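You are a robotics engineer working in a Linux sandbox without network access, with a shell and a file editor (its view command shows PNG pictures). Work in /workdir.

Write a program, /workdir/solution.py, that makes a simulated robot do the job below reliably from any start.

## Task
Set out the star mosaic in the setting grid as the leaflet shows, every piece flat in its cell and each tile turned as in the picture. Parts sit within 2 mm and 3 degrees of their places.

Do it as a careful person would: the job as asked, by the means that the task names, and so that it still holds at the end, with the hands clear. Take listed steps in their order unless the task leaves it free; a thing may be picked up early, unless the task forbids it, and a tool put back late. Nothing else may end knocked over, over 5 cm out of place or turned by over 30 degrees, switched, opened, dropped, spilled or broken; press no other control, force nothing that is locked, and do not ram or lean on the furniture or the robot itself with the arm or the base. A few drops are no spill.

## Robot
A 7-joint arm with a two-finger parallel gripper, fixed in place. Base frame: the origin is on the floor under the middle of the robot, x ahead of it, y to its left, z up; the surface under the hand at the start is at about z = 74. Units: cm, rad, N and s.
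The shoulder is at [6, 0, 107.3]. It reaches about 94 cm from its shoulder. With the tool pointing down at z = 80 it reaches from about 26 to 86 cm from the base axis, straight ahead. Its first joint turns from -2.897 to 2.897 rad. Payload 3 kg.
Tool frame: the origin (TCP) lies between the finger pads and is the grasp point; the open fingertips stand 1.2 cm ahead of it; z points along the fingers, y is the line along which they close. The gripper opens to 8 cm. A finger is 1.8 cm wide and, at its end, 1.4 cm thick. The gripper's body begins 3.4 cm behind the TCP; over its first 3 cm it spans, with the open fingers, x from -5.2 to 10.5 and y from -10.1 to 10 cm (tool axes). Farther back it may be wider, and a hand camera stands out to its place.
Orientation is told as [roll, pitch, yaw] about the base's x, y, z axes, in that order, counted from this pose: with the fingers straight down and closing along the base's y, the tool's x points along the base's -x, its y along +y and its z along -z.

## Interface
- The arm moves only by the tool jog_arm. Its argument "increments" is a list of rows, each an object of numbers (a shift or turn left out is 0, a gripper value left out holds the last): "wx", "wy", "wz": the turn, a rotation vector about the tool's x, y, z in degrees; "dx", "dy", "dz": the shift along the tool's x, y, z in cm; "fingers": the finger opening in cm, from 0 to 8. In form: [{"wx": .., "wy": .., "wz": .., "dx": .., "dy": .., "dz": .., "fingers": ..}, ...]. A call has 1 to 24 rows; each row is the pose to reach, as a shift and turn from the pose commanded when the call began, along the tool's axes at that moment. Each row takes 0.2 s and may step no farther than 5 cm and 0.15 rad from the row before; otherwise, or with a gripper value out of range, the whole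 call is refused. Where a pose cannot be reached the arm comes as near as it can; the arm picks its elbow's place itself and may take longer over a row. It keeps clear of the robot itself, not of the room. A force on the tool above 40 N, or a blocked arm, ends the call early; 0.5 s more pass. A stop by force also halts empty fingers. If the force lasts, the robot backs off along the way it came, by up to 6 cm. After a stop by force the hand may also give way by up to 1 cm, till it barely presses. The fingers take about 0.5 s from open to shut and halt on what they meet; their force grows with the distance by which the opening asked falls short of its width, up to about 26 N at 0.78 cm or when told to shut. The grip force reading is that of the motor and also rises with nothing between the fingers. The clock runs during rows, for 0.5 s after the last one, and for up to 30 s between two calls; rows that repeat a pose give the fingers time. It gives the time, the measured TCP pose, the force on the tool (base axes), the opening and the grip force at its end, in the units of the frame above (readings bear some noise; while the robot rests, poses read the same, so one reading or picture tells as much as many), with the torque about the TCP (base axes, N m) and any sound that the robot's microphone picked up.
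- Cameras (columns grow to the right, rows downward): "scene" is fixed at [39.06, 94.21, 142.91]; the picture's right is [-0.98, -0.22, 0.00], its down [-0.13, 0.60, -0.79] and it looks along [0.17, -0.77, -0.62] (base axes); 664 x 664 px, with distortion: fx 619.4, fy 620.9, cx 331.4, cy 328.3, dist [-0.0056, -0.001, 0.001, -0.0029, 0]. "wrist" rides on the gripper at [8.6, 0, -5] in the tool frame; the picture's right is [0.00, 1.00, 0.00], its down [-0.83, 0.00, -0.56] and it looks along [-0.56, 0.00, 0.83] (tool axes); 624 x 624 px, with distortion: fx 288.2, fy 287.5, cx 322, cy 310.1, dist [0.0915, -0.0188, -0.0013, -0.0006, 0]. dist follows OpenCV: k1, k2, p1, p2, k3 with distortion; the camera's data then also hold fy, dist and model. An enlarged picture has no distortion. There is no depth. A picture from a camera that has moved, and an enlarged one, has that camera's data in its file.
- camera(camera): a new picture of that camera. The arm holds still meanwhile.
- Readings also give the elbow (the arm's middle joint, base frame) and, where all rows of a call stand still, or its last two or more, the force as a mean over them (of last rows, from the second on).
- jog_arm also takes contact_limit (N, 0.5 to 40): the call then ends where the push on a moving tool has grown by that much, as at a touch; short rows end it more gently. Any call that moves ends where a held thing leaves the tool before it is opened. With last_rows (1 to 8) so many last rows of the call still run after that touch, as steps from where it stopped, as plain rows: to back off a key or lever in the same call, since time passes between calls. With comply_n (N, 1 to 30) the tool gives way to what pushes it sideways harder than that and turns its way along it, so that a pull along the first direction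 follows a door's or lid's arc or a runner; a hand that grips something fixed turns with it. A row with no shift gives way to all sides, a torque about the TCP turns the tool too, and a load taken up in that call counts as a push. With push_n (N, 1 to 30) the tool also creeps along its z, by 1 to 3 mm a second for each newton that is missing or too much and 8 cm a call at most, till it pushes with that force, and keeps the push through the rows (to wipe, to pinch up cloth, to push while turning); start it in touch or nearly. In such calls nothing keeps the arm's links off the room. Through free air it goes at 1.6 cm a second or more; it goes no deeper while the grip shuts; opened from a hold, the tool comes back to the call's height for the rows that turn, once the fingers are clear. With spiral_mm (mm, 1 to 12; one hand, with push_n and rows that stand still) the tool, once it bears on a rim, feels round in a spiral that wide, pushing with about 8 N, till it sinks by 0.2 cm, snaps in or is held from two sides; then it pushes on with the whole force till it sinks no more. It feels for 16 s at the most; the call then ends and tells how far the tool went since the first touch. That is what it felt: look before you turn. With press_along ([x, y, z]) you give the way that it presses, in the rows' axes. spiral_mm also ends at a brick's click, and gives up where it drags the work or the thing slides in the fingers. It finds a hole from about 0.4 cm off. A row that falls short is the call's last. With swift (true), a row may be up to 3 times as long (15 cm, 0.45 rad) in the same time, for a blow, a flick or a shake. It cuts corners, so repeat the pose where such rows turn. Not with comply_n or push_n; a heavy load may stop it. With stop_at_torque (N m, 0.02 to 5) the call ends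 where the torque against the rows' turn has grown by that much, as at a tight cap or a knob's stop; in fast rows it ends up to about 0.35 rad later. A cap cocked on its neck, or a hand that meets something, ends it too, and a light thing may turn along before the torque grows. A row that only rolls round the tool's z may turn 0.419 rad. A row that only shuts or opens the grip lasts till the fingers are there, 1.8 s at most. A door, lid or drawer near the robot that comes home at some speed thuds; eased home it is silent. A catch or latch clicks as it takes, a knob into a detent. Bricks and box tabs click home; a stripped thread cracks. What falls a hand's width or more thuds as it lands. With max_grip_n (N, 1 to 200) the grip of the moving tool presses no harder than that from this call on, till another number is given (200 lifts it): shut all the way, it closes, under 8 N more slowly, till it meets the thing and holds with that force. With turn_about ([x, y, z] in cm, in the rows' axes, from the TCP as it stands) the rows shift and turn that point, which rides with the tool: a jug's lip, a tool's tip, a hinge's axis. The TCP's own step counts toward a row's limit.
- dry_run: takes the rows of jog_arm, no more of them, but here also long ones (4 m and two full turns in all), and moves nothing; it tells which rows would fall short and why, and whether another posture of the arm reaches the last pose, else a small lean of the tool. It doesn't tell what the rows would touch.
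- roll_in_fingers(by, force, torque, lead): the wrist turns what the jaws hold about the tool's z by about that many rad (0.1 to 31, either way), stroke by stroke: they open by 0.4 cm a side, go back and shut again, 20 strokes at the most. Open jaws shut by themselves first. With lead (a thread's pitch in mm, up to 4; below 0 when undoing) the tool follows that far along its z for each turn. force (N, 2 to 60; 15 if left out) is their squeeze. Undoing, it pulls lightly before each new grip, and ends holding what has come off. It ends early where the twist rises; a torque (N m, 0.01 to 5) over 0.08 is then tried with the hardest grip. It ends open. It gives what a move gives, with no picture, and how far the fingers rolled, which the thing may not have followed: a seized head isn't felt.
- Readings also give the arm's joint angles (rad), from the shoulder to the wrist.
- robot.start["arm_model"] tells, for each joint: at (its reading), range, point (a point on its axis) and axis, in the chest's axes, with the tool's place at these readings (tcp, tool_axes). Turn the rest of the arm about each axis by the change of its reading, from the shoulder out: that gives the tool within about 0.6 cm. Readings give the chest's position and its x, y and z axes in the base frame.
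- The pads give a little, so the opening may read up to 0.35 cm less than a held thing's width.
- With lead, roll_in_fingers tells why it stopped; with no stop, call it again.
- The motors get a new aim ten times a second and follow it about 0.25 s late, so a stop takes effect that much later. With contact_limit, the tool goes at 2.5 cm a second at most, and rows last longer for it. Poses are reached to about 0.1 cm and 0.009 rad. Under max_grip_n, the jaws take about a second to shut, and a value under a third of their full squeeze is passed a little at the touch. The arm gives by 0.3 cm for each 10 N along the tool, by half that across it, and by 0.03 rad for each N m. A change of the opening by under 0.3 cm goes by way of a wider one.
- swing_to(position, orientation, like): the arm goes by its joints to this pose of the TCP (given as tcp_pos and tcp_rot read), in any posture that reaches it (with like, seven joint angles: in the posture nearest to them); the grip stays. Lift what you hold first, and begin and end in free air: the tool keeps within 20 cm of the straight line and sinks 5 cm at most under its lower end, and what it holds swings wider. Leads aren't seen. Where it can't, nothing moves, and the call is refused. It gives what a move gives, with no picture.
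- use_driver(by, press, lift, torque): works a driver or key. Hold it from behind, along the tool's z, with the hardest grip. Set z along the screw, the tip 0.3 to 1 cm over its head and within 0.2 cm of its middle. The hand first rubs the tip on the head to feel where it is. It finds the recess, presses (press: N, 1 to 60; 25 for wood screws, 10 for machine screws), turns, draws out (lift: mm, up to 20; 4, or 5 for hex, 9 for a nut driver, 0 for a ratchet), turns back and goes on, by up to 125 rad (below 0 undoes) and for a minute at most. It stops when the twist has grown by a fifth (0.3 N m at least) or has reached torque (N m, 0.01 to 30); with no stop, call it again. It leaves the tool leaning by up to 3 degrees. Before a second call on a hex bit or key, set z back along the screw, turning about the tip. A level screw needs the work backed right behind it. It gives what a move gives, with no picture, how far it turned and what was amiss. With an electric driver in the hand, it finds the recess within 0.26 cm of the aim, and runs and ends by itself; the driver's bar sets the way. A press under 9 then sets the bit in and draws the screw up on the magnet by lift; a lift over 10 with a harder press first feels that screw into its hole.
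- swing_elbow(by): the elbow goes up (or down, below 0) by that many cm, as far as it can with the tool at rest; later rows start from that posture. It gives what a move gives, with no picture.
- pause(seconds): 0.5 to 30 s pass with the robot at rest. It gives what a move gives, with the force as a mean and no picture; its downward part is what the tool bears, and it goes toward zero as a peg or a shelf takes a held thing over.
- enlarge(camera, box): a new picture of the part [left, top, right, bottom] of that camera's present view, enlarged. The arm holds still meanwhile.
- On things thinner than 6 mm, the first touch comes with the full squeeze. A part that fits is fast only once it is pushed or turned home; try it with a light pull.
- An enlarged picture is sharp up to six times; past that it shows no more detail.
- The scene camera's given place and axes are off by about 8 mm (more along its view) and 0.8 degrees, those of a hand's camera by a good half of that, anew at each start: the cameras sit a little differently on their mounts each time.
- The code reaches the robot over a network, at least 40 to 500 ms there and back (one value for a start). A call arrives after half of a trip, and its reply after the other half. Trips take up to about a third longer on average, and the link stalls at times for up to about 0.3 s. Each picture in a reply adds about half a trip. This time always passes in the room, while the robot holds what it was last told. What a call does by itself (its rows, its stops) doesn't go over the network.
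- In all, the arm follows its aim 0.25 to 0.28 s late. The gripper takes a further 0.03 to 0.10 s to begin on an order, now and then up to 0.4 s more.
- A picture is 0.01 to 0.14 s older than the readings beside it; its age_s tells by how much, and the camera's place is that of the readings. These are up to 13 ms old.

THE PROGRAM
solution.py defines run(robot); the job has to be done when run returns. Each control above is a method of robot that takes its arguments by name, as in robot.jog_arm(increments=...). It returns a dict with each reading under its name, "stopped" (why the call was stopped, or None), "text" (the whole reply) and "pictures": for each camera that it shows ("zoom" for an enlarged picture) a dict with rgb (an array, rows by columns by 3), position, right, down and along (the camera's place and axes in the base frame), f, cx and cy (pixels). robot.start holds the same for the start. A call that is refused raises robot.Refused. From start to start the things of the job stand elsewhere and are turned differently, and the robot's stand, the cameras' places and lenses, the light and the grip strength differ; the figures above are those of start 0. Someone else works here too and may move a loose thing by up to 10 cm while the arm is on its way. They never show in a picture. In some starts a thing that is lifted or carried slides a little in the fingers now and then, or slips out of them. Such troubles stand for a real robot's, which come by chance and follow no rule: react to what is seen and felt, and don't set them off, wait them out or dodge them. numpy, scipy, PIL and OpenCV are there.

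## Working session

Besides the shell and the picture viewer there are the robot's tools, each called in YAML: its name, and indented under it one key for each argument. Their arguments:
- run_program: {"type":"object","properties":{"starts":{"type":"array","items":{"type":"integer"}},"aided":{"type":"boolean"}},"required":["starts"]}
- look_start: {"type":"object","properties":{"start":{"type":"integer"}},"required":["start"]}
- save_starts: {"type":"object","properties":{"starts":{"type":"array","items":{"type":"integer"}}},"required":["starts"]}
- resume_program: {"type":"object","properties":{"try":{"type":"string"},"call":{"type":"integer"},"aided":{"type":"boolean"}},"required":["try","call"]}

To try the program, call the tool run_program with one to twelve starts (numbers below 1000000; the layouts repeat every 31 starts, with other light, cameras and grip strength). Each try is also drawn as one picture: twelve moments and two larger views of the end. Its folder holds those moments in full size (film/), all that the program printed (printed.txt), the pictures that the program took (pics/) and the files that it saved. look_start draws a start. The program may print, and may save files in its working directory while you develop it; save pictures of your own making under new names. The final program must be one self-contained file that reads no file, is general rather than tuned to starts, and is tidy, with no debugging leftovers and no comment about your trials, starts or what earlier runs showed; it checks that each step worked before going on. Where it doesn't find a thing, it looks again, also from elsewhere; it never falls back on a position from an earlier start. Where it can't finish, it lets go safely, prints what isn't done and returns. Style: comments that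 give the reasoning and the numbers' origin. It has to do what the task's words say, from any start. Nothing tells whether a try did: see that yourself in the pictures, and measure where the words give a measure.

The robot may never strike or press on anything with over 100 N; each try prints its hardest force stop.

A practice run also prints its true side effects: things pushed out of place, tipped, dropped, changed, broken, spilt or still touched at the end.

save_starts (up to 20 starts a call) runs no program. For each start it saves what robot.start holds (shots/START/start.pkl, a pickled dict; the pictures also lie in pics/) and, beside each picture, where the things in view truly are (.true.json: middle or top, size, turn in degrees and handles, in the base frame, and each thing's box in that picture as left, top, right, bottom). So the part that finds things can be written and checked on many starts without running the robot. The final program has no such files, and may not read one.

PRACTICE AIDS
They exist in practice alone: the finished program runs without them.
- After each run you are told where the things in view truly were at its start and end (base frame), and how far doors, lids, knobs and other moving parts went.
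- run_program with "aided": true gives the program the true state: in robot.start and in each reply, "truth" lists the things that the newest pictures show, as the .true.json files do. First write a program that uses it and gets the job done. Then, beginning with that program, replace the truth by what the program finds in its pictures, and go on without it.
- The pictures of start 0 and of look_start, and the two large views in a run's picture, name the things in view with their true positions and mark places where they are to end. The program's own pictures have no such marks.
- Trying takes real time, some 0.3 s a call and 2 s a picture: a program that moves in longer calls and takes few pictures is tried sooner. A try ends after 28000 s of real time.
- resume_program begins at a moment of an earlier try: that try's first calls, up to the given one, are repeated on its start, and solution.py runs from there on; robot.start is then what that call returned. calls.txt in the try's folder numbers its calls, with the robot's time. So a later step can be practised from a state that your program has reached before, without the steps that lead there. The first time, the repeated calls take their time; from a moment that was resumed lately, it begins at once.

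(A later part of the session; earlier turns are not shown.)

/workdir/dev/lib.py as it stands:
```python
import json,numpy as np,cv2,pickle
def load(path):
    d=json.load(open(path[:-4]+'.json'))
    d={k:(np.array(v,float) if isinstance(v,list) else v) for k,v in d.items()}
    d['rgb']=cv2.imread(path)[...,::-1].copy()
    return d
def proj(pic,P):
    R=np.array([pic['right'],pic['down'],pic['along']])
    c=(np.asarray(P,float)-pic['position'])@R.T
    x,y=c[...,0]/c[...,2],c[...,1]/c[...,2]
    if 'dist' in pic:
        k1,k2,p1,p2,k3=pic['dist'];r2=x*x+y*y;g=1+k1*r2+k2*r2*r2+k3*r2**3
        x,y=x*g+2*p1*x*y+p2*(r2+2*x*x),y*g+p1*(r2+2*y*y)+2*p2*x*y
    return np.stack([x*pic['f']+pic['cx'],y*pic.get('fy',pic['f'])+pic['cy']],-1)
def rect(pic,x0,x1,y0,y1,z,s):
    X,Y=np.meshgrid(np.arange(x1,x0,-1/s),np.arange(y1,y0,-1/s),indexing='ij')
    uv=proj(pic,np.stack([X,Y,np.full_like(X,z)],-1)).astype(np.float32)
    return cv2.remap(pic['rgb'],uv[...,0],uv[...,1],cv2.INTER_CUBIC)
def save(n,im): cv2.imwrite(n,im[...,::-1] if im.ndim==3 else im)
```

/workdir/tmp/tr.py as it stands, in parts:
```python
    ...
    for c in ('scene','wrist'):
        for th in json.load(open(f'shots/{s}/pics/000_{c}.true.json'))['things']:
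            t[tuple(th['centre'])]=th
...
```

View /workdir/tmp/a.png

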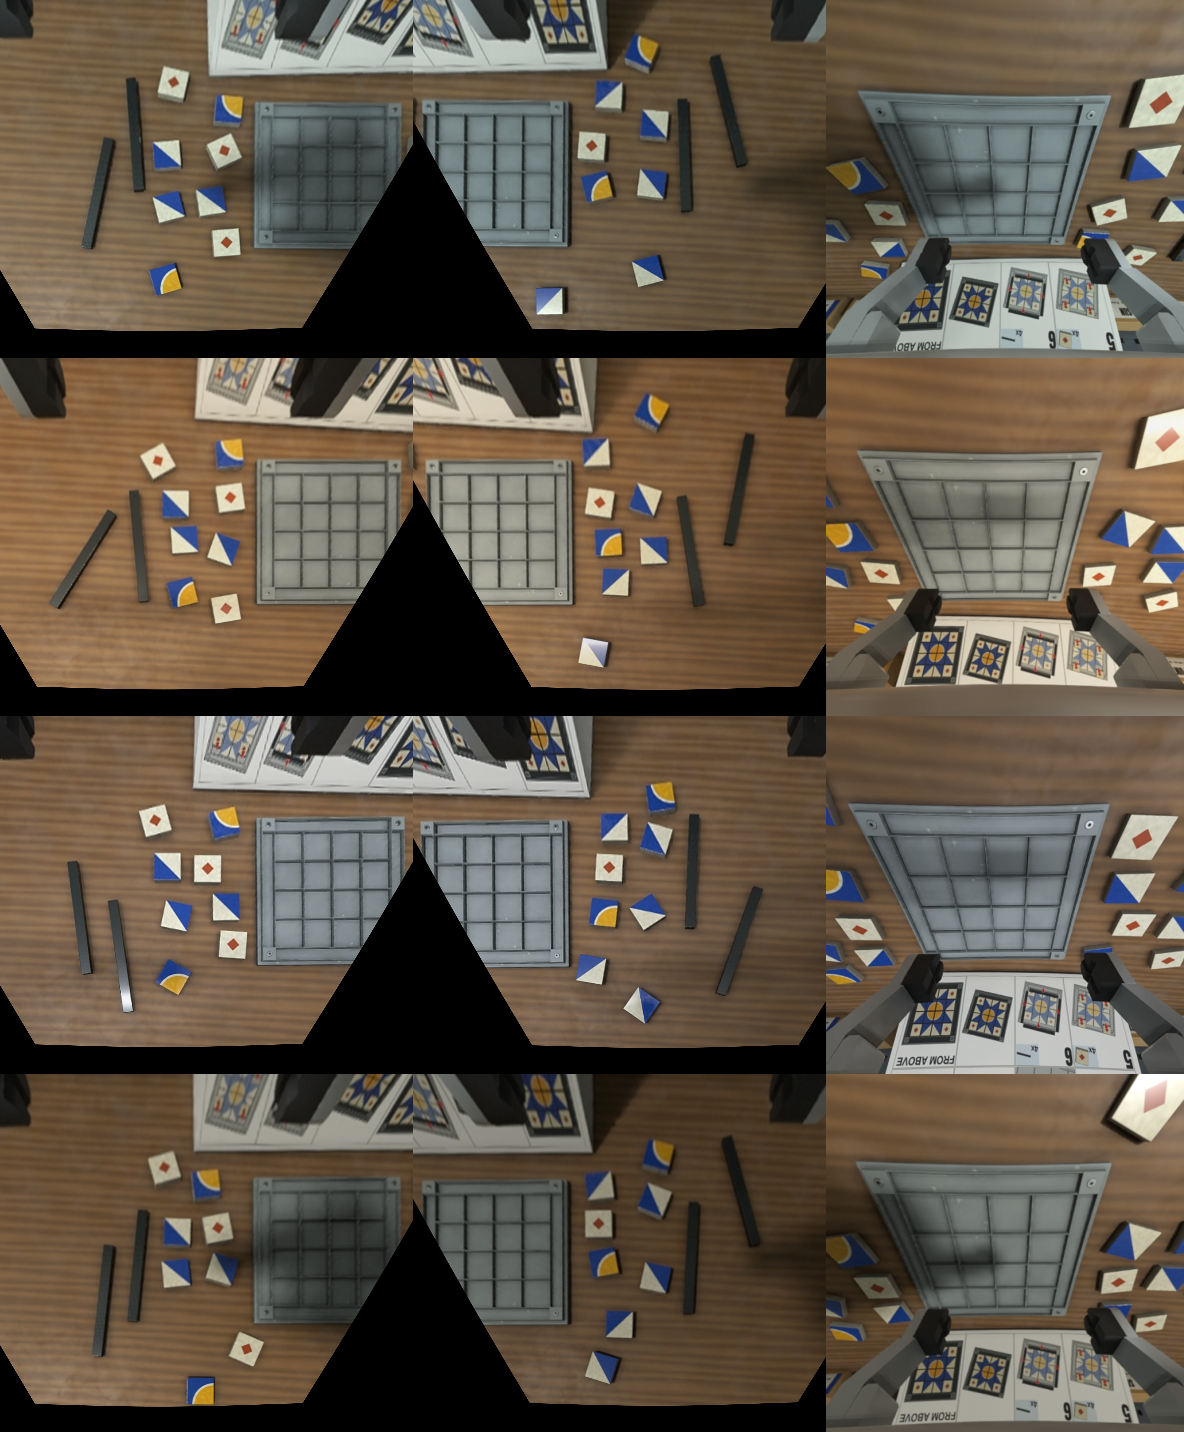

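```bash
cd /workdir; mkdir -p dev/parts; cat > dev/parts/1_base.py <<'E'
"""Sets out the star mosaic in the setting grid, step by step as the leaflet shows.

The hand camera is first calibrated on the grid's four screws and the grid's height is
felt. Each piece is then looked at from close by, pinched by its top few millimetres (so
that the fingertips stay above the pieces already set), measured in the hand, lowered into
its cell, let go and checked in a picture. Pieces beyond the upright hand's reach are first
fetched with a leaning hand. Units are cm, rad and N; poses are 4 x 4 matrices.
"""
import itertools
from collections import namedtuple

import cv2
import numpy as np
from scipy import fft, ndimage
from scipy.optimize import least_squares
from scipy.spatial.transform import Rotation

# The pieces and the grid, measured in enlarged pictures and by touch. A piece's frame
# lies in the middle of its top face, the grid's frame in the middle of its cells' floor.
THICK = 1.0
HALF = {"sun": (2.4, 2.4), "point": (2.4, 2.4), "diamond": (2.4, 2.4), "strip": (10.2, 0.9)}
SAME_TURNS = {"sun": (0,), "point": (0,), "diamond": (0, 1, 2, 3), "strip": (0, 2)}
SUN_DISC, SUN_RING = 3.45, 3.85   # radii about the tile's (+, +) corner
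DIAMOND = 1.06                    # half the red diamond's diagonal
PITCH = 5.2                       # from rib to rib
RIM = 11.5                        # from the grid's middle to its screws and strip channels
GRID_HALF = 13.1
PLATE = 0.8                       # the cells' floor above the table
RIB = 0.5                         # wedge-shaped, so a cell catches a piece 0.17 off
SCREW = 0.58                      # the screw heads above the cells' floor

# The leaflet: an A3 card that leans back by 30 degrees on a stand.
CARD_HEIGHT, CARD_DEPTH, CARD_LEAN = 26.5, 18.0, np.radians(30)

# The hand, from the robot's description (tool axes).
TIP = 1.2                         # fingertips ahead of the TCP
FINGER_WIDE, FINGER_THICK = 1.8, 1.4
HAND_BOXES = (((-5.2, 5.2), (-10.1, 10.1), (-10.0, -3.4)),    # body
              ((5.2, 10.5), (-3.0, 3.0), (-8.0, -3.4)))       # camera
DOWN = np.diag([-1.0, 1.0, -1.0, 1.0])                        # the tool at zero angles


class Trouble(Exception):
    """Something that keeps the job from going on."""


# ---------------------------------------------------------------- geometry

def pose(at=(0, 0, 0), turn=(0, 0, 0)):
    """The pose with this position and rotation vector."""
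    matrix = np.eye(4)
    matrix[:3, :3] = Rotation.from_rotvec(turn).as_matrix()
    matrix[:3, 3] = at
    return matrix


def flat(at, yaw=0.0):
    return pose(at, (0, 0, yaw))


def raised(matrix, height):
    return pose((0, 0, height)) @ matrix


def inverse(matrix):
    return np.linalg.inv(matrix)


def place_points(matrix, points):
    return np.asarray(points, float) @ matrix[:3, :3].T + matrix[:3, 3]


def turn_of(matrix):
    return Rotation.from_matrix(matrix[:3, :3]).as_rotvec()


def yaw_of(matrix):
    return np.arctan2(matrix[1, 0] - matrix[0, 1], matrix[0, 0] + matrix[1, 1])


def tilt_of(matrix):
    return np.arccos(min(1.0, abs(matrix[2, 2])))


def wrap(angle):
    return (angle + np.pi) % (2 * np.pi) - np.pi


def apart(a, b):
    """The level distance between two poses."""
    return np.hypot(*(a[:2, 3] - b[:2, 3]))


def mean_pose(poses):
    offsets = [inverse(poses[0]) @ other for other in poses]
    return poses[0] @ pose(np.mean([o[:3, 3] for o in offsets], 0),
                           np.mean([turn_of(o) for o in offsets], 0))


def box_points(spans, step=np.inf):
    """Points that fill a box, no farther apart than step (its corners by default)."""
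    axes = [np.linspace(a, b, max(2, int(np.ceil((b - a) / step)) + 1)) for a, b in spans]
    return np.stack(np.meshgrid(*axes, indexing="ij"), -1).reshape(-1, 3)


def ramp(value, zero, one):
    return np.clip((value - zero) / (one - zero), 0, 1)


class Piece:
    """A tile or strip. The (+, +) corner is a sun's middle and a point's blue corner."""

    def __init__(self, kind, where, score=0.0):
        self.kind, self.pose, self.score = kind, where, score
        self.failures = 0

    def points(self, step=np.inf):
        a, b = HALF[self.kind]
        return place_points(self.pose, box_points(((-a, a), (-b, b), (-THICK, 0)), step))

    def top_at(self, points, margin):
        """The height of the top face at these points, or -inf beside it."""
        normal, middle = self.pose[:3, 2], self.pose[:3, 3]
        level = points[..., :2] - middle[:2]
        rise = -(level @ normal[:2]) / normal[2]
        local = level @ self.pose[:2, :2] + rise[..., None] * self.pose[2, :2]
        over = np.all(np.abs(local) < np.add(HALF[self.kind], margin), -1)
        return np.where(over, middle[2] + rise, -np.inf)


Slot = namedtuple("Slot", "name kind pose")


def mosaic(grid):
    """The places of the pieces, in the order of the leaflet's steps.

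    Each step is one piece, repeated in quarter turns about the middle. The suns meet in
    the middle; each point has its blue corner at a corner of the block of suns.
    """
    inner, outer = PITCH / 2, 1.5 * PITCH
    steps = ((2, "sun", inner, inner, 2), (3, "point", outer, inner, 1),
             (4, "point", outer, -inner, 2), (5, "diamond", outer, outer, 0),
             (6, "strip", RIM, 0, 1))
    return [Slot(f"step {step}, {kind} {n + 1}", kind,
                 grid @ flat((0, 0, 0), n * np.pi / 2) @ flat((x, y, THICK), turn * np.pi / 2))
            for step, kind, x, y, turn in steps for n in range(4)]


def misfit(found, wanted, kind):
    """How far a piece is from a pose: level shift, turn, and its corners' worst height."""
    offset = inverse(wanted) @ found
    turn = min(abs(wrap(yaw_of(offset) - n * np.pi / 2)) for n in SAME_TURNS[kind])
    rise = abs(offset[2, 3]) + np.abs(offset[2, :2]) @ HALF[kind]
    return np.hypot(*offset[:2, 3]), turn, rise


E
cat > dev/parts/2_view.py <<'E'
# ---------------------------------------------------------------- pictures

def camera_pose(picture):
    axes = np.array([picture[name] for name in ("right", "down", "along")], float).T
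    return pose(picture["position"], Rotation.from_matrix(axes).as_rotvec())


class View:
    """A picture, the pose it was taken from, and which of its pixels show the table."""

    def __init__(self, picture, stated=None, tool=None):
        self.rgb = picture["rgb"].astype(np.float32)
        self.stated = camera_pose(picture) if stated is None else stated
        self.camera, self.tool = self.stated, tool
        self.focal = np.array([picture["f"], picture.get("fy", picture["f"])], float)
        self.centre = np.array([picture["cx"], picture["cy"]], float)
        self.dist = picture.get("dist", np.zeros(5))
        self.clear = np.zeros(self.rgb.shape[:2], np.uint8)
        self.clear[2:-2, 2:-2] = 1

    def project(self, points, camera=None):
        """The pixels of points; those far outside the field of view go to -1000."""
        local = place_points(inverse(self.camera if camera is None else camera), points)
        depth = np.maximum(local[..., 2], 1e-3)
        x, y = local[..., 0] / depth, local[..., 1] / depth
        r2 = x * x + y * y
        k1, k2, p1, p2, k3 = self.dist
        radial = 1 + r2 * (k1 + r2 * (k2 + r2 * k3))
        bent = np.stack([x * radial + 2 * p1 * x * y + p2 * (r2 + 2 * x * x),
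                         y * radial + p1 * (r2 + 2 * y * y) + 2 * p2 * x * y], -1)
        return np.where(r2[..., None] < 3.5, bent * self.focal + self.centre, -1000.0)

    def hide(self, points):
        """Marks the pixels that the convex hull of these points covers."""
        pixels = self.project(points)
        pixels = pixels[pixels[:, 0] != -1000.0]
        if len(pixels) > 2:
            cv2.fillConvexPoly(self.clear, cv2.convexHull(np.int32(pixels)), 0)

    def hide_hand(self, gap):
        for side in (-1, 1):
            pad = ((-1.0, 1.0), (gap / 2 + 0.03, gap / 2 + 1.55), (-1.0, TIP + 0.1))
            root = ((-1.3, 1.3), (gap / 2 + 0.2, gap / 2 + 3.0), (-3.6, -2.2))
            neck = ((-1.1, 1.1), (gap / 2 + 0.1, gap / 2 + 1.8), (-1.0, -0.6))
            for boxes in ((pad,), (neck, root)):
                corners = np.vstack([box_points(box) for box in boxes]) * (1, side, 1)
                self.hide(place_points(self.tool, corners))
        self.hide(place_points(self.tool, box_points(((-3, 2.2), (-10, 10), (-7, -3.3)), 1.0)))

    def sample(self, pixels, image=None):
        """The colours at a 2-D array of pixels, and whether each is in clear view."""
        pixels = pixels.astype(np.float32)
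        colours = cv2.remap(self.rgb if image is None else image, pixels, None, cv2.INTER_LINEAR)
        return colours, cv2.remap(self.clear, pixels, None, cv2.INTER_NEAREST) > 0


class Map:
    """A view as seen from straight above: the plane of a frame, to scale.

    Rows run along the frame's x and columns along its y.
    """

    def __init__(self, view, frame, half, scale):
        self.frame, self.scale = frame, scale
        self.middle = np.round(np.multiply(half, scale) * np.ones(2)).astype(int)
        index = np.stack(np.indices(2 * self.middle + 1), -1)
        self.points = self.point(index)
        # Smoothing first keeps fine grain from folding into the coarser map.
        distance = np.linalg.norm(view.camera[:3, 3] - frame[:3, 3])
        blur = 0.35 * view.focal[0] / distance / scale
        image = cv2.GaussianBlur(view.rgb, (0, 0), blur) if blur > 0.5 else view.rgb
        self.rgb, self.seen = view.sample(view.project(self.points), image)
        self.light = self.rgb.mean(-1) + 2
        red, green, blue = np.moveaxis(self.rgb + 2, -1, 0)
        self.warm, self.red = (red - blue) / (red + blue), (red - green) / (red + green)

    def point(self, index):
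        level = (np.asarray(index) - self.middle) / self.scale
        return level @ self.frame[:3, :2].T + self.frame[:3, 3]

    def stencil(self, radius, yaw):
        """The x and y of a template's pixels, in a frame turned by yaw against the map's."""
        count = int(np.ceil(radius * self.scale))
        u, v = (np.indices((2 * count + 1,) * 2) - count) / self.scale
        return u * np.cos(yaw) + v * np.sin(yaw), v * np.cos(yaw) - u * np.sin(yaw)


def correlator(image, radius):
    """A function that slides a centred template (up to this radius) over the image."""
    shape = [fft.next_fast_len(size + 2 * radius + 1, True) for size in image.shape]
    spectrum = fft.rfft2(image.astype(np.float32), shape)

    def correlate(template):
        start = template.shape[0] // 2
        product = spectrum * fft.rfft2(template[::-1, ::-1].astype(np.float32), shape)
        whole = fft.irfft2(product, shape)
        return whole[start:start + image.shape[0], start:start + image.shape[1]]
    return correlate


def unit_sum(weights):
    return weights / weights.sum()


# ---------------------------------------------------------------- the grid and the leaflet

def find_grid(view, frame, half, yaws):
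    """The likeliest pose of the empty grid in a frame's plane, and its score (0 to 1).

    It is told by its colour (a grey square on wood) and by its dark lines together.
    """
    top = Map(view, frame, half, 4.0)
    shade = np.log(top.light)
    lines = cv2.morphologyEx(shade, cv2.MORPH_BLACKHAT, np.ones((5, 5), np.uint8))
    inside = ndimage.binary_erosion(top.seen, iterations=2)
    radius = 23.0
    lines_at = correlator(ramp(lines, 0.02, 0.2) * inside, int(radius * top.scale))
    grey_at = correlator((ramp(top.warm, 0.28, 0.12) - 0.5) * top.seen, int(radius * top.scale))
    best = (-1.0, frame)
    for yaw in yaws:
        x, y = top.stencil(radius, yaw)
        out = np.maximum(abs(x), abs(y))
        off_rib = np.minimum(*(abs((v + PITCH / 2) % PITCH - PITCH / 2) for v in (x, y)))
        field = out < 2 * PITCH + 0.5
        ribs = unit_sum(field * ramp(off_rib, 0.45, 0.1)) - unit_sum(field * (off_rib > 0.8))
        square = unit_sum(out < GRID_HALF) - unit_sum(abs(out - GRID_HALF - 1.5) < 1.2)
        score = np.sqrt(np.clip(lines_at(ribs), 0, 1) * np.clip(grey_at(square), 0, 1))
        index = np.unravel_index(score.argmax(), score.shape)
        if score[index] > best[0]:
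            best = (score[index], flat(top.point(index), yaw_of(frame) + yaw))
    return best


def screw_points(grid):
    return place_points(grid, [(x, y, SCREW) for x in (-RIM, RIM) for y in (-RIM, RIM)])


def find_screw(view, point, radius):
    """The pixel of the dark socket in a screw's head near this point, or None."""
    top = Map(view, flat(point), radius + 0.7, 50.0)
    if not top.seen.all():
        return None
    shade, blob = np.log(top.light), 0
    for size in (0.13 * top.scale, 0.2 * top.scale):
        xx, yy, xy = (ndimage.gaussian_filter(shade, size, order) * size ** 2
                      for order in ((2, 0), (0, 2), (1, 1)))
        blob = blob + np.maximum(xx * yy - xy ** 2, 0) * (xx > 0)
    blob[np.linalg.norm(top.points - point, axis=-1) > radius] = 0
    index = np.unravel_index(blob.argmax(), blob.shape)
    if blob[index] < 3e-4:
        return None
    return view.project(top.point(ndimage.center_of_mass(np.maximum(blob - 0.8 * blob[index], 0))))


def calibrate(views, sights, grid, floor=None):
    """The hand camera's true place on its mount and the grid's pose, from sights of the screws.

    A sight is (view number, screw number, pixel). Upright views cannot tell the camera's
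    height on the hand from the grid's height: a felt floor settles that. Also returns
    each sight's error in pixels.
    """
    def unpack(x):
        return pose(x[:3], x[3:6]), grid @ flat(x[6:9], x[9])

    def pixel_errors(x):
        mount, found = unpack(x)
        screws = screw_points(found)
        cameras = [view.stated @ pose(own[:3], own[3:]) @ mount
                   for view, own in zip(views, x[10:].reshape(-1, 6))]
        return np.array([views[v].project(screws[s], cameras[v]) - pixel for v, s, pixel in sights])

    # Spreads: the stated error of the mount, and the noise of each reading of the pose.
    mount_spread = np.repeat((0.6, 0.012), 3)
    reading_spread = np.tile(np.repeat((0.025, 0.0008), 3), len(views))

    def residuals(x):
        height = 0.0 if floor is None else (grid[2, 3] + x[8] - floor) / 0.005
        return np.r_[pixel_errors(x).ravel() / 0.2, x[:6] / mount_spread,
                     x[10:] / reading_spread, height]

    x = np.zeros(10 + 6 * len(views))
    for loss in ("soft_l1", "cauchy"):
        x = least_squares(residuals, x, loss=loss, f_scale=2.0, x_scale="jac", max_nfev=60).x
    return (*unpack(x), np.linalg.norm(pixel_errors(x), axis=1))


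def find_card(view, table):
    """The middle of the leaflet's foot (x pointing behind it) and half its width, or None.

    table is the grid's frame at the table's height; the card stands beyond the grid.
    """
    top = Map(view, table @ pose((GRID_HALF + 9, 0, 0)), (8.5, 36), 6.0)
    white = top.seen & (abs(top.warm) < 0.16) & (top.light > 1.15 * np.median(top.light[:8]))
    # Tiles are narrower than 8 cm, so only the card's blank lower margin holds such a line.
    white = cv2.morphologyEx(white.astype(np.uint8), cv2.MORPH_OPEN,
                             np.ones((2, int(8 * top.scale) | 1), np.uint8))
    columns = np.flatnonzero(white.any(0))
    if len(columns) < 30 * top.scale:
        return None
    rows = white[:, columns].argmax(0).astype(float)
    middle = abs(columns - np.median(columns)) < 15 * top.scale
    line = least_squares(lambda k: k[0] * columns[middle] + k[1] - rows[middle],
                         (0.0, np.median(rows)), loss="cauchy").x
    foot = columns[abs(np.polyval(line, columns) - rows) < 0.7 * top.scale]
    ends = top.point([(np.polyval(line, c), c) for c in (foot.min(), foot.max())])
    along = ends[1] - ends[0]
    if not 36 < np.linalg.norm(along) < 50:
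        return None
    return flat(ends.mean(0), np.arctan2(-along[0], along[1])), np.linalg.norm(along) / 2


E
cat > dev/build.sh <<'E'
#!/bin/bash
cd /workdir; cat dev/parts/[1-8]_*.py > dev/sol.py
if [ "$1" = final ]; then cp dev/sol.py solution.py; elif [ -n "$1" ]; then cat dev/sol.py dev/$1.py > solution.py; fi
E
chmod +x dev/build.sh; dev/build.sh
cat > tmp/g1.py <<'E'
import sys,time;sys.path.insert(0,'dev')
import lib,pickle
from sol import *
for s in range(20):
    d=pickle.load(open(f'shots/{s}/start.pkl','rb'))
    out=[]
    for c in ('scene','wrist'):
        t=time.time()
        sc,g=find_grid(View(d['pictures'][c]),flat((40,0,75)),(60,95),np.radians(np.arange(0,90,3)))
        out.append('%s %.2f %s %.0f (%.1fs)'%(c,sc,np.round(g[:2,3],1),np.degrees(yaw_of(g)),time.time()-t))
    print(s,*out)
E
python3 tmp/g1.py
```

```text
0 scene 0.64 [69.2  8.5] 0 (1.2s) wrist 0.75 [68.  11.2] 0 (1.2s)
1 scene 0.63 [66.2 10. ] 0 (1.1s) wrist 0.50 [68.2 10.2] 0 (1.1s)
2 scene 0.82 [69.  10.8] 0 (1.2s) wrist 0.82 [68.5 10.2] 0 (1.1s)
3 scene 0.86 [67.2 11.5] 0 (1.2s) wrist 0.54 [68.5  9.5] 0 (1.2s)
4 scene 0.80 [68.8 10.5] 0 (1.2s) wrist 0.83 [68.2 10.2] 0 (1.2s)
5 scene 0.78 [68.   9.8] 0 (1.2s) wrist 0.64 [68.2 10.5] 0 (1.2s)
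6 scene 0.87 [67. 11.] 0 (1.2s) wrist 0.65 [68.8 10.2] 0 (1.0s)
7 scene 0.84 [68.5 11.8] 0 (1.2s) wrist 0.47 [68.5 10. ] 0 (1.1s)
8 scene 0.83 [66.2  7.5] 0 (1.1s) wrist 0.71 [68.8 10.8] 0 (1.0s)
9 scene 0.87 [ 57. -42.] 45 (1.1s) wrist 0.18 [88.5 31.5] 30 (1.2s)
10 scene 0.78 [71.   7.8] 0 (1.2s) wrist 0.81 [68.  10.2] 0 (1.3s)
11 scene 0.84 [70.2 10. ] 0 (1.3s) wrist 0.85 [67.8 10.2] 0 (1.2s)
12 scene 0.74 [70.  11.2] 0 (1.1s) wrist 0.55 [68.8  9.5] 0 (1.2s)
13 scene 0.79 [68.5 11.2] 0 (1.2s) wrist 0.74 [68. 10.] 0 (1.2s)
14 scene 0.72 [68.8  8.8] 0 (1.3s) wrist 0.82 [67.8 10. ] 0 (1.3s)
15 scene 0.87 [68.   9.2] 0 (1.3s) wrist 0.62 [68. 10.] 0 (1.2s)
16 scene 0.52 [70.   8.2] 0 (1.2s) wrist 0.75 [67.2 10. ] 0 (1.2s)
17 scene 0.86 [69. 10.] 0 (1.1s) wrist 0.43 [68.  10.8] 0 (1.3s)
18 scene 0.92 [67.8 10. ] 0 (1.3s) wrist 0.75 [68.5 10.2] 0 (1.3s)
19 scene 0.77 [67.5 10.2] 0 (1.2s) wrist 0.75 [67.8 10.2] 0 (1.0s)
```

```bash
cd /workdir; python3 - <<'E'
import re
p='dev/parts/2_view.py';s=open(p).read()
s=s.replace('''    grey_at = correlator((ramp(top.warm, 0.28, 0.12) - 0.5) * top.seen, int(radius * top.scale))
''','''    # Under any colour cast the wood is warmer than the grid by about 0.35.
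    grey = (0.2 - np.clip(top.warm, -0.15, 0.5)) / 0.35
    grey_at = correlator(grey * top.seen, int(radius * top.scale))
''')
open(p,'w').write(s)
E
dev/build.sh; python3 tmp/g1.py | cut -d'(' -f1,2 | awk '{printf "%s | ", $0} NR%2==0{print ""}'
cat > tmp/g2.py <<'E'
import sys,time,glob;sys.path.insert(0,'dev')
import lib,pickle
from sol import *
np.set_printoptions(precision=3,suppress=True,linewidth=200)
M=pose((8.6,0,-5.12))@pose(turn=Rotation.from_euler('xyz',[-34.2,0,90],degrees=True).as_rotvec())
def views_of(run):
    vs=[]
    for f in sorted(glob.glob(f'runs/{run}/pics/*wrist.png'))[1:]:
        p=lib.load(f);v=View(p,tool=camera_pose(p)@inverse(M));v.hide_hand(8);vs.append(v)
    return vs
def cal(vs,floor=74.8):
    grid=flat((68,10,74.8))
    sights=[]
    for i,v in enumerate(vs):
        sc,g=max((find_grid(v,raised(grid,h),20,np.radians(np.arange(-3,3.1,1))) for h in (-.9,-.3,.3,.9,1.5)),key=lambda a:a[0])
        for k,pt in enumerate(screw_points(raised(g,-.3))):
            px=find_screw(v,pt,.7)
            if px is not None: sights.append((i,k,px))
    m,g,e=calibrate(vs,sights,grid)
    for v in vs: v.camera=v.stated@m
    sights=[(i,k,px) for i,v in enumerate(vs) for k,pt in enumerate(screw_points(g)) for px in [find_screw(v,pt,.35)] if px is not None]
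    m,g2,e2=calibrate(vs,sights,g,floor)
    for v in vs: v.camera=v.stated@m
    return m,g2,e,e2,g
if __name__=='__main__':
  for run in ('007_start1','007_start7','007_start13','007_start17','004_start4'):
    t=time.time()
    al=views_of(run);vs=al[2:] if run[2]=='7' else al[1:8]
    m,g,e,e2,g0=cal(vs)
    print(run,time.time()-t,m[:3,3],np.degrees(turn_of(m)),g0[2,3],g[:3,3],np.degrees(yaw_of(g)));print(e.round(1));print(e2.round(2))
    white=np.median(Map(vs[0],g,10,2).rgb,(0,1));print(white)
    for v in al[:3]:
        v.camera=v.stated@m;v.rgb*=130/white
        c=find_card(v,raised(g,-PLATE+.2))
        print(c and (c[0][:2,3],np.degrees(yaw_of(c[0])).round(1),c[1].round(1)))
E
python3 tmp/g2.py
```

```text
0 scene 0.68 [69.2  8.5] 0 (1.4s) wrist 0.71 [68.  11.2] 0  | 1 scene 0.75 [66.2 10. ] 0 (1.2s) wrist 0.57 [68.2 10.2] 0  | 
2 scene 0.76 [69.  10.8] 0 (1.2s) wrist 0.78 [68.5 10.2] 0  | 3 scene 0.81 [67.2 11.5] 0 (1.2s) wrist 0.52 [68.5  9.5] 0  | 
4 scene 0.85 [68.8 10.5] 0 (1.2s) wrist 0.78 [68.2 10.2] 0  | 5 scene 0.77 [68.   9.8] 0 (1.3s) wrist 0.63 [68.  10.5] 0  | 
6 scene 0.81 [67. 11.] 0 (1.4s) wrist 0.62 [68.8 10.2] 0  | 7 scene 0.77 [68.5 11.8] 0 (1.2s) wrist 0.42 [68.5 10. ] 0  | 
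8 scene 0.77 [66.2  7.5] 0 (1.2s) wrist 0.67 [68.8 10.8] 0  | 9 scene 0.83 [ 57. -42.] 45 (1.3s) wrist 0.19 [83.2 40.5] 30  | 
10 scene 0.75 [71.   7.8] 0 (1.3s) wrist 0.73 [68.  10.2] 0  | 11 scene 0.81 [70.2 10. ] 0 (1.3s) wrist 0.82 [67.8 10.2] 0  | 
12 scene 0.71 [70.  11.2] 0 (1.0s) wrist 0.52 [68.8  9.5] 0  | 13 scene 0.74 [68.5 11.2] 0 (1.0s) wrist 0.79 [68. 10.] 0  | 
14 scene 0.74 [68.8  8.8] 0 (1.3s) wrist 0.79 [67.8 10. ] 0  | 15 scene 0.82 [68.   9.2] 0 (1.3s) wrist 0.59 [68. 10.] 0  | 
16 scene 0.49 [70.   8.2] 0 (1.2s) wrist 0.69 [67.2 10. ] 0  | 17 scene 0.79 [69. 10.] 0 (1.2s) wrist 0.42 [68.  10.8] 0  | 
18 scene 0.83 [67.8 10. ] 0 (1.2s) wrist 0.73 [68.5 10.2] 0  | 19 scene 0.81 [67.5 10.2] 0 (1.0s) wrist 0.75 [67.8 10.2] 0  | 
007_start1 5.855463981628418 [-0.371 -0.412 -0.141] [-0.017  0.225 -0.227] 74.86689227033499 [68.16  10.101 74.8  ] -0.06697607230510538
[0.1 0.1 0.1 0.1 0.1 0.  0.1 0.1 0.1 0.1 0.1 0.1 0.2 0.1 0.1 0.1 0.1 0.2 0.1]
[0.08 0.13 0.1  0.11 0.04 0.01 0.06 0.1  0.11 0.06 0.05 0.09 0.24 0.1  0.11 0.15 0.1  0.01]
[116.297 130.872 132.034]
(array([87.509, 10.495]), np.float64(0.9), np.float64(21.4))
(array([87.638, 10.328]), np.float64(1.4), np.float64(20.3))
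(array([87.45 , 10.911]), np.float64(1.5), np.float64(21.3))
007_start7 5.9416892528533936 [ 0.477 -0.039 -0.5  ] [ 0.348 -0.194 -0.093] 74.38469475612136 [68.258 10.075 74.8  ] 0.19275327404531814
[0.2 0.1 0.2 0.  0.  0.1 0.1 0.1 0.2 0.1 0.2 0.1 0.2 0.  0.1 0.2 0.1 0.1 0.1]
[0.15 0.09 0.22 0.01 0.02 0.07 0.07 0.06 0.16 0.08 0.16 0.13 0.2  0.04 0.11 0.24 0.08 0.07 0.08]
[143.597 142.944 131.544]
(array([88.945, 13.395]), np.float64(-3.6), np.float64(21.5))
(array([88.698, 12.811]), np.float64(-1.9), np.float64(19.5))
None
007_start13 4.9095799922943115 [-0.003 -0.18   0.484] [-0.113 -0.116  0.485] 75.29609756526834 [68.159 10.049 74.8  ] -0.0015842860014639386
[0.1 0.1 0.2 0.1 0.1 0.  0.1 0.  0.1 0.  0.1 0.1 0.1 0.1 0.1 0.1 0.1 0.1]
[0.1  0.14 0.18 0.06 0.05 0.05 0.12 0.04 0.11 0.03 0.15 0.11 0.14 0.12 0.11 0.09 0.13 0.08]
[134.62  144.129 147.935]
(array([87.01 , 13.299]), np.float64(-2.4), np.float64(21.4))
(array([86.965, 11.549]), np.float64(-2.0), np.float64(18.5))
(array([87.056, 13.882]), np.float64(-2.1), np.float64(21.5))
007_start17 4.572031021118164 [-0.408 -0.131  0.162] [-0.152  0.133  0.235] 75.00783826899413 [68.16  10.113 74.8  ] 0.17153938448102168
[0.1 0.1 0.2 0.3 0.  0.  0.1 0.1 0.2 0.1 0.2 0.1 0.3 0.  0.1 0.2 0.2 0.1]
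[0.12 0.12 0.19 0.28 0.05 0.05 0.09 0.11 0.13 0.1  0.2  0.09 0.28 0.1  0.09 0.07 0.15 0.31 0.11]
[110.382 116.554 112.283]
(array([87.096, 12.92 ]), np.float64(0.2), np.float64(21.4))
(array([86.997, 11.503]), np.float64(-0.2), np.float64(19.0))
(array([87.143, 13.503]), np.float64(-0.2), np.float64(21.5))
004_start4 9.058013916015625 [-0.24  -0.489  0.836] [-0.523 -0.231 -0.217] 75.77771202729156 [68.237 10.009 74.8  ] -0.2463621420200777
[0.1 0.1 0.2 0.1 0.  0.  0.1 0.1 0.1 0.2 0.1 0.  0.1 0.1 0.3 0.2 0.1 0.1 0.1 0.1 0.1 0. ]
[0.08 0.1  0.24 0.05 0.01 0.04 0.12 0.05 0.14 0.18 0.08 0.02 0.02 0.03 0.1  0.33 0.24 0.11 0.07 0.08 0.09 0.14 0.17 0.2 ]
[123.624 129.266 123.985]
(array([88.877, 10.337]), np.float64(2.0), np.float64(21.6))
(array([88.948, 10.17 ]), np.float64(2.3), np.float64(21.4))
None
```

```bash
cd /workdir; cat > tmp/g3.py <<'E'
import sys;sys.path.insert(0,'tmp')
from g2 import *
out=[];cals={}
for run in ('007_start1','007_start7','007_start13','007_start17','004_start4'):
    al=views_of(run);vs=al if run[2]=='7' else al[1:8]
    m,g,e,e2,g0=cal(vs)
    print(run,m[:3,3],np.degrees(turn_of(m)),g[:3,3],np.degrees(yaw_of(g)),e2.max())
    white=np.median(Map(al[2],g,10,2).rgb,(0,1));cals[run]=(m,g,white)
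    v=al[2 if run[2]=='7' else 1];v.camera=v.stated@m;v.rgb*=130/white
    top=Map(v,raised(g,-.6)@pose((GRID_HALF+9,0,0)),(8.5,36),8.)
    print([np.median(Map(x,g,10,2).rgb,(0,1)).round() for x in al])
    out.append(np.hstack([np.clip(top.rgb,0,255)*top.seen[...,None],np.dstack([np.clip(top.warm*800,0,255),top.light,top.light*0])]))
pickle.dump(cals,open('tmp/cals.pkl','wb'))
lib.save('tmp/a.png',np.vstack(out).astype(np.uint8))
E
python3 tmp/g3.py
```

```text
007_start1 [-0.369 -0.412 -0.14 ] [-0.024  0.231 -0.307] [68.157 10.101 74.8  ] 0.005191989922234147 0.2292659471687253
[array([66., 75., 74.], dtype=float32), array([112., 126., 128.], dtype=float32), array([130., 130., 130.], dtype=float32), array([100., 113., 113.], dtype=float32), array([136., 153., 155.], dtype=float32), array([121., 135., 137.], dtype=float32), array([105., 118., 119.], dtype=float32)]
007_start7 [ 0.505 -0.028 -0.496] [ 0.377 -0.257  0.039] [68.255 10.07  74.8  ] 0.03692009199456958 0.24855216488865786
[array([134., 133., 123.], dtype=float32), array([152., 152., 140.], dtype=float32), array([130., 130., 130.], dtype=float32), array([129., 129., 118.], dtype=float32), array([135., 134., 124.], dtype=float32), array([135., 134., 123.], dtype=float32), array([149., 149., 136.], dtype=float32)]
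007_start13 [ 0.017 -0.172  0.485] [-0.099 -0.144  0.456] [68.156 10.047 74.8  ] 0.015365372676948461 0.21791161258260652
[array([126., 136., 139.], dtype=float32), array([132., 141., 145.], dtype=float32), array([130., 130., 130.], dtype=float32), array([108., 116., 119.], dtype=float32), array([124., 132., 136.], dtype=float32), array([122., 130., 134.], dtype=float32), array([109., 117., 120.], dtype=float32)]
007_start17 [-0.342 -0.14   0.155] [-0.194 -0.004  0.354] [68.156 10.104 74.8  ] -0.018237527885106297 0.34172950954392095
[array([50., 53., 50.], dtype=float32), array([90., 95., 91.], dtype=float32), array([130., 130., 130.], dtype=float32), array([ 97., 103.,  99.], dtype=float32), array([116., 122., 118.], dtype=float32), array([110., 115., 112.], dtype=float32), array([92., 97., 94.], dtype=float32)]
004_start4 [-0.24  -0.489  0.836] [-0.523 -0.231 -0.217] [68.237 10.009 74.8  ] -0.2463621420200777 0.3278732321281507
[array([0., 0., 0.], dtype=float32), array([134., 133., 133.], dtype=float32), array([120., 126., 121.], dtype=float32), array([115., 120., 115.], dtype=float32), array([103., 108., 104.], dtype=float32), array([125., 131., 126.], dtype=float32), array([107., 112., 107.], dtype=float32), array([104., 109., 104.], dtype=float32), array([ 97., 102.,  97.], dtype=float32), array([109., 109., 101.], dtype=float32)]
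```

View /workdir/tmp/a.png

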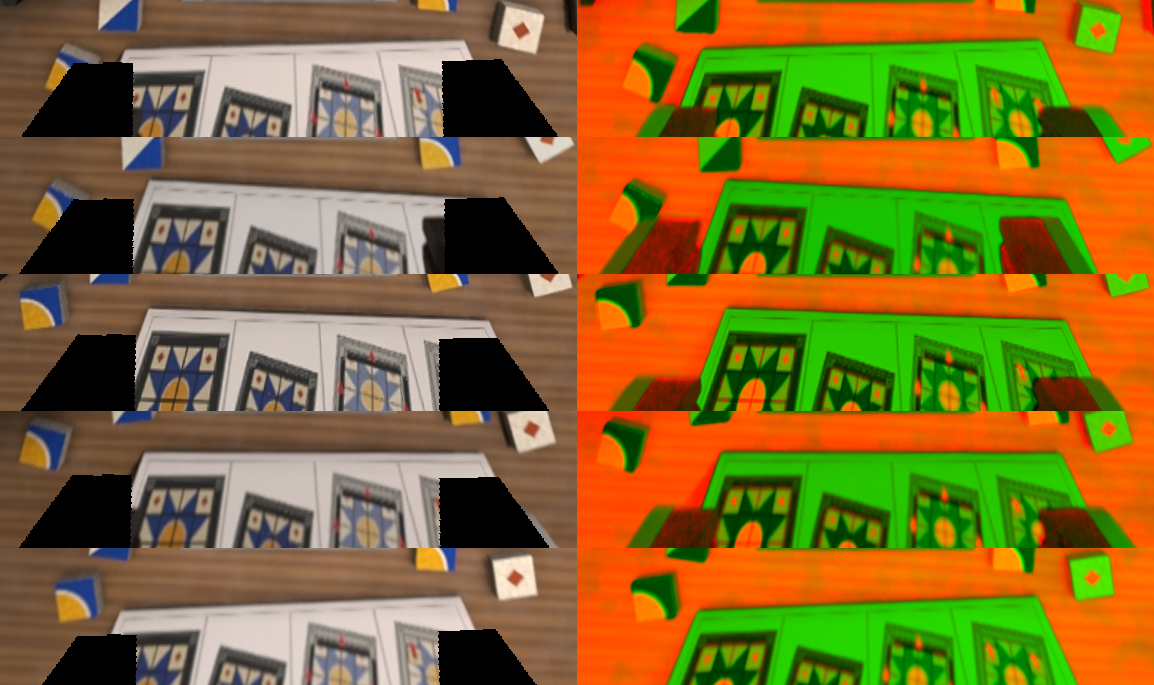

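```bash
cd /workdir; ls runs/007_start1/pics | head -8; cat > tmp/p1.py <<'E'
import sys,json;sys.path.insert(0,'tmp')
from g2 import *
cals=pickle.load(open('tmp/cals.pkl','rb'))
def truth(s):
    t={}
    for c in ('scene','wrist'):
        for th in json.load(open(f'shots/{s}/pics/000_{c}.true.json'))['things']: t[tuple(th['centre'])]=th
    return [Piece(th['name'].split()[0].replace('border','strip'),flat(np.add(th['centre'],(0,0,.5)),np.radians(th['yaw']))) for th in t.values()]
if __name__=='__main__':
  acc={k:[] for k in HALF}
  for s in (1,7,13,17):
    m,g,white=cals[f'007_start{s}']
    for v in views_of(f'007_start{s}'):
        v.camera=v.stated@m;v.rgb*=130/white
        for p in truth(s):
            if p.kind=='strip':continue
            t=Map(v,p.pose,3.2,40)
            d=v.camera[:3,3]-p.pose[:3,3]
            if t.seen.all() and d[2]/np.linalg.norm(d)>.72: acc[p.kind].append(t.rgb)
  ims=[np.median(acc[k],0) for k in ('sun','point','diamond')]
  lib.save('tmp/a.png',np.hstack(ims).astype(np.uint8))
  for k,name,ij in (('sun','c1',(70,70)),('sun','c2',(186,186)),('sun','c3',(50,206)),('sun','c4',(206,50)),('point','a',(80,128)),('point','b',(176,128)),('diamond','red',(128,128)),('diamond','cream',(70,70)),('diamond','wood',(3,3))):
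      c=np.array([a[ij] for a in acc[k]])+2
      q=lambda x:np.percentile(x,[2,15,50,85,98])
      print(k,name,np.median(c,0).round(),'warm',q((c[:,0]-c[:,2])/(c[:,0]+c[:,2])),'red',q((c[:,0]-c[:,1])/(c[:,0]+c[:,1])),'L',q(c.mean(1)).round())
E
python3 tmp/p1.py
```

```text
000_scene.json
000_scene.png
000_wrist.json
000_wrist.png
005_wrist.json
005_wrist.png
009_wrist.json
009_wrist.png
sun c1 [181. 130.  35.] warm [0.621 0.66  0.692 0.714 0.745] red [0.154 0.161 0.175 0.179 0.182] L [ 79.  98. 115. 128. 139.]
sun c2 [ 37.  58. 118.] warm [-0.594 -0.567 -0.535 -0.499 -0.487] red [-0.289 -0.267 -0.238 -0.21  -0.196] L [64. 66. 71. 84. 91.]
sun c3 [ 39.  62. 125.] warm [-0.555 -0.541 -0.525 -0.49  -0.443] red [-0.255 -0.239 -0.221 -0.199 -0.157] L [66. 69. 76. 83. 90.]
sun c4 [ 37.  57. 113.] warm [-0.568 -0.546 -0.487 -0.412 -0.388] red [-0.266 -0.244 -0.196 -0.146 -0.121] L [51. 60. 69. 85. 88.]
point a [ 42.  66. 132.] warm [-0.592 -0.552 -0.523 -0.428 -0.188] red [-0.294 -0.252 -0.224 -0.148 -0.032] L [ 59.  70.  81.  94. 131.]
point b [206. 193. 174.] warm [0.031 0.07  0.097 0.103 0.11 ] red [0.01  0.023 0.038 0.041 0.043] L [152. 180. 191. 210. 230.]
diamond red [154.  69.  43.] warm [0.138 0.415 0.556 0.596 0.612] red [0.115 0.302 0.373 0.394 0.41 ] L [ 50.  67.  88. 111. 184.]
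diamond cream [205. 192. 170.] warm [0.006 0.069 0.098 0.11  0.119] red [0.006 0.026 0.037 0.041 0.043] L [126. 157. 190. 217. 227.]
diamond wood [113.  83.  61.] warm [0.226 0.258 0.296 0.308 0.325] red [0.126 0.134 0.149 0.154 0.161] L [ 63.  77.  86.  99. 108.]
```

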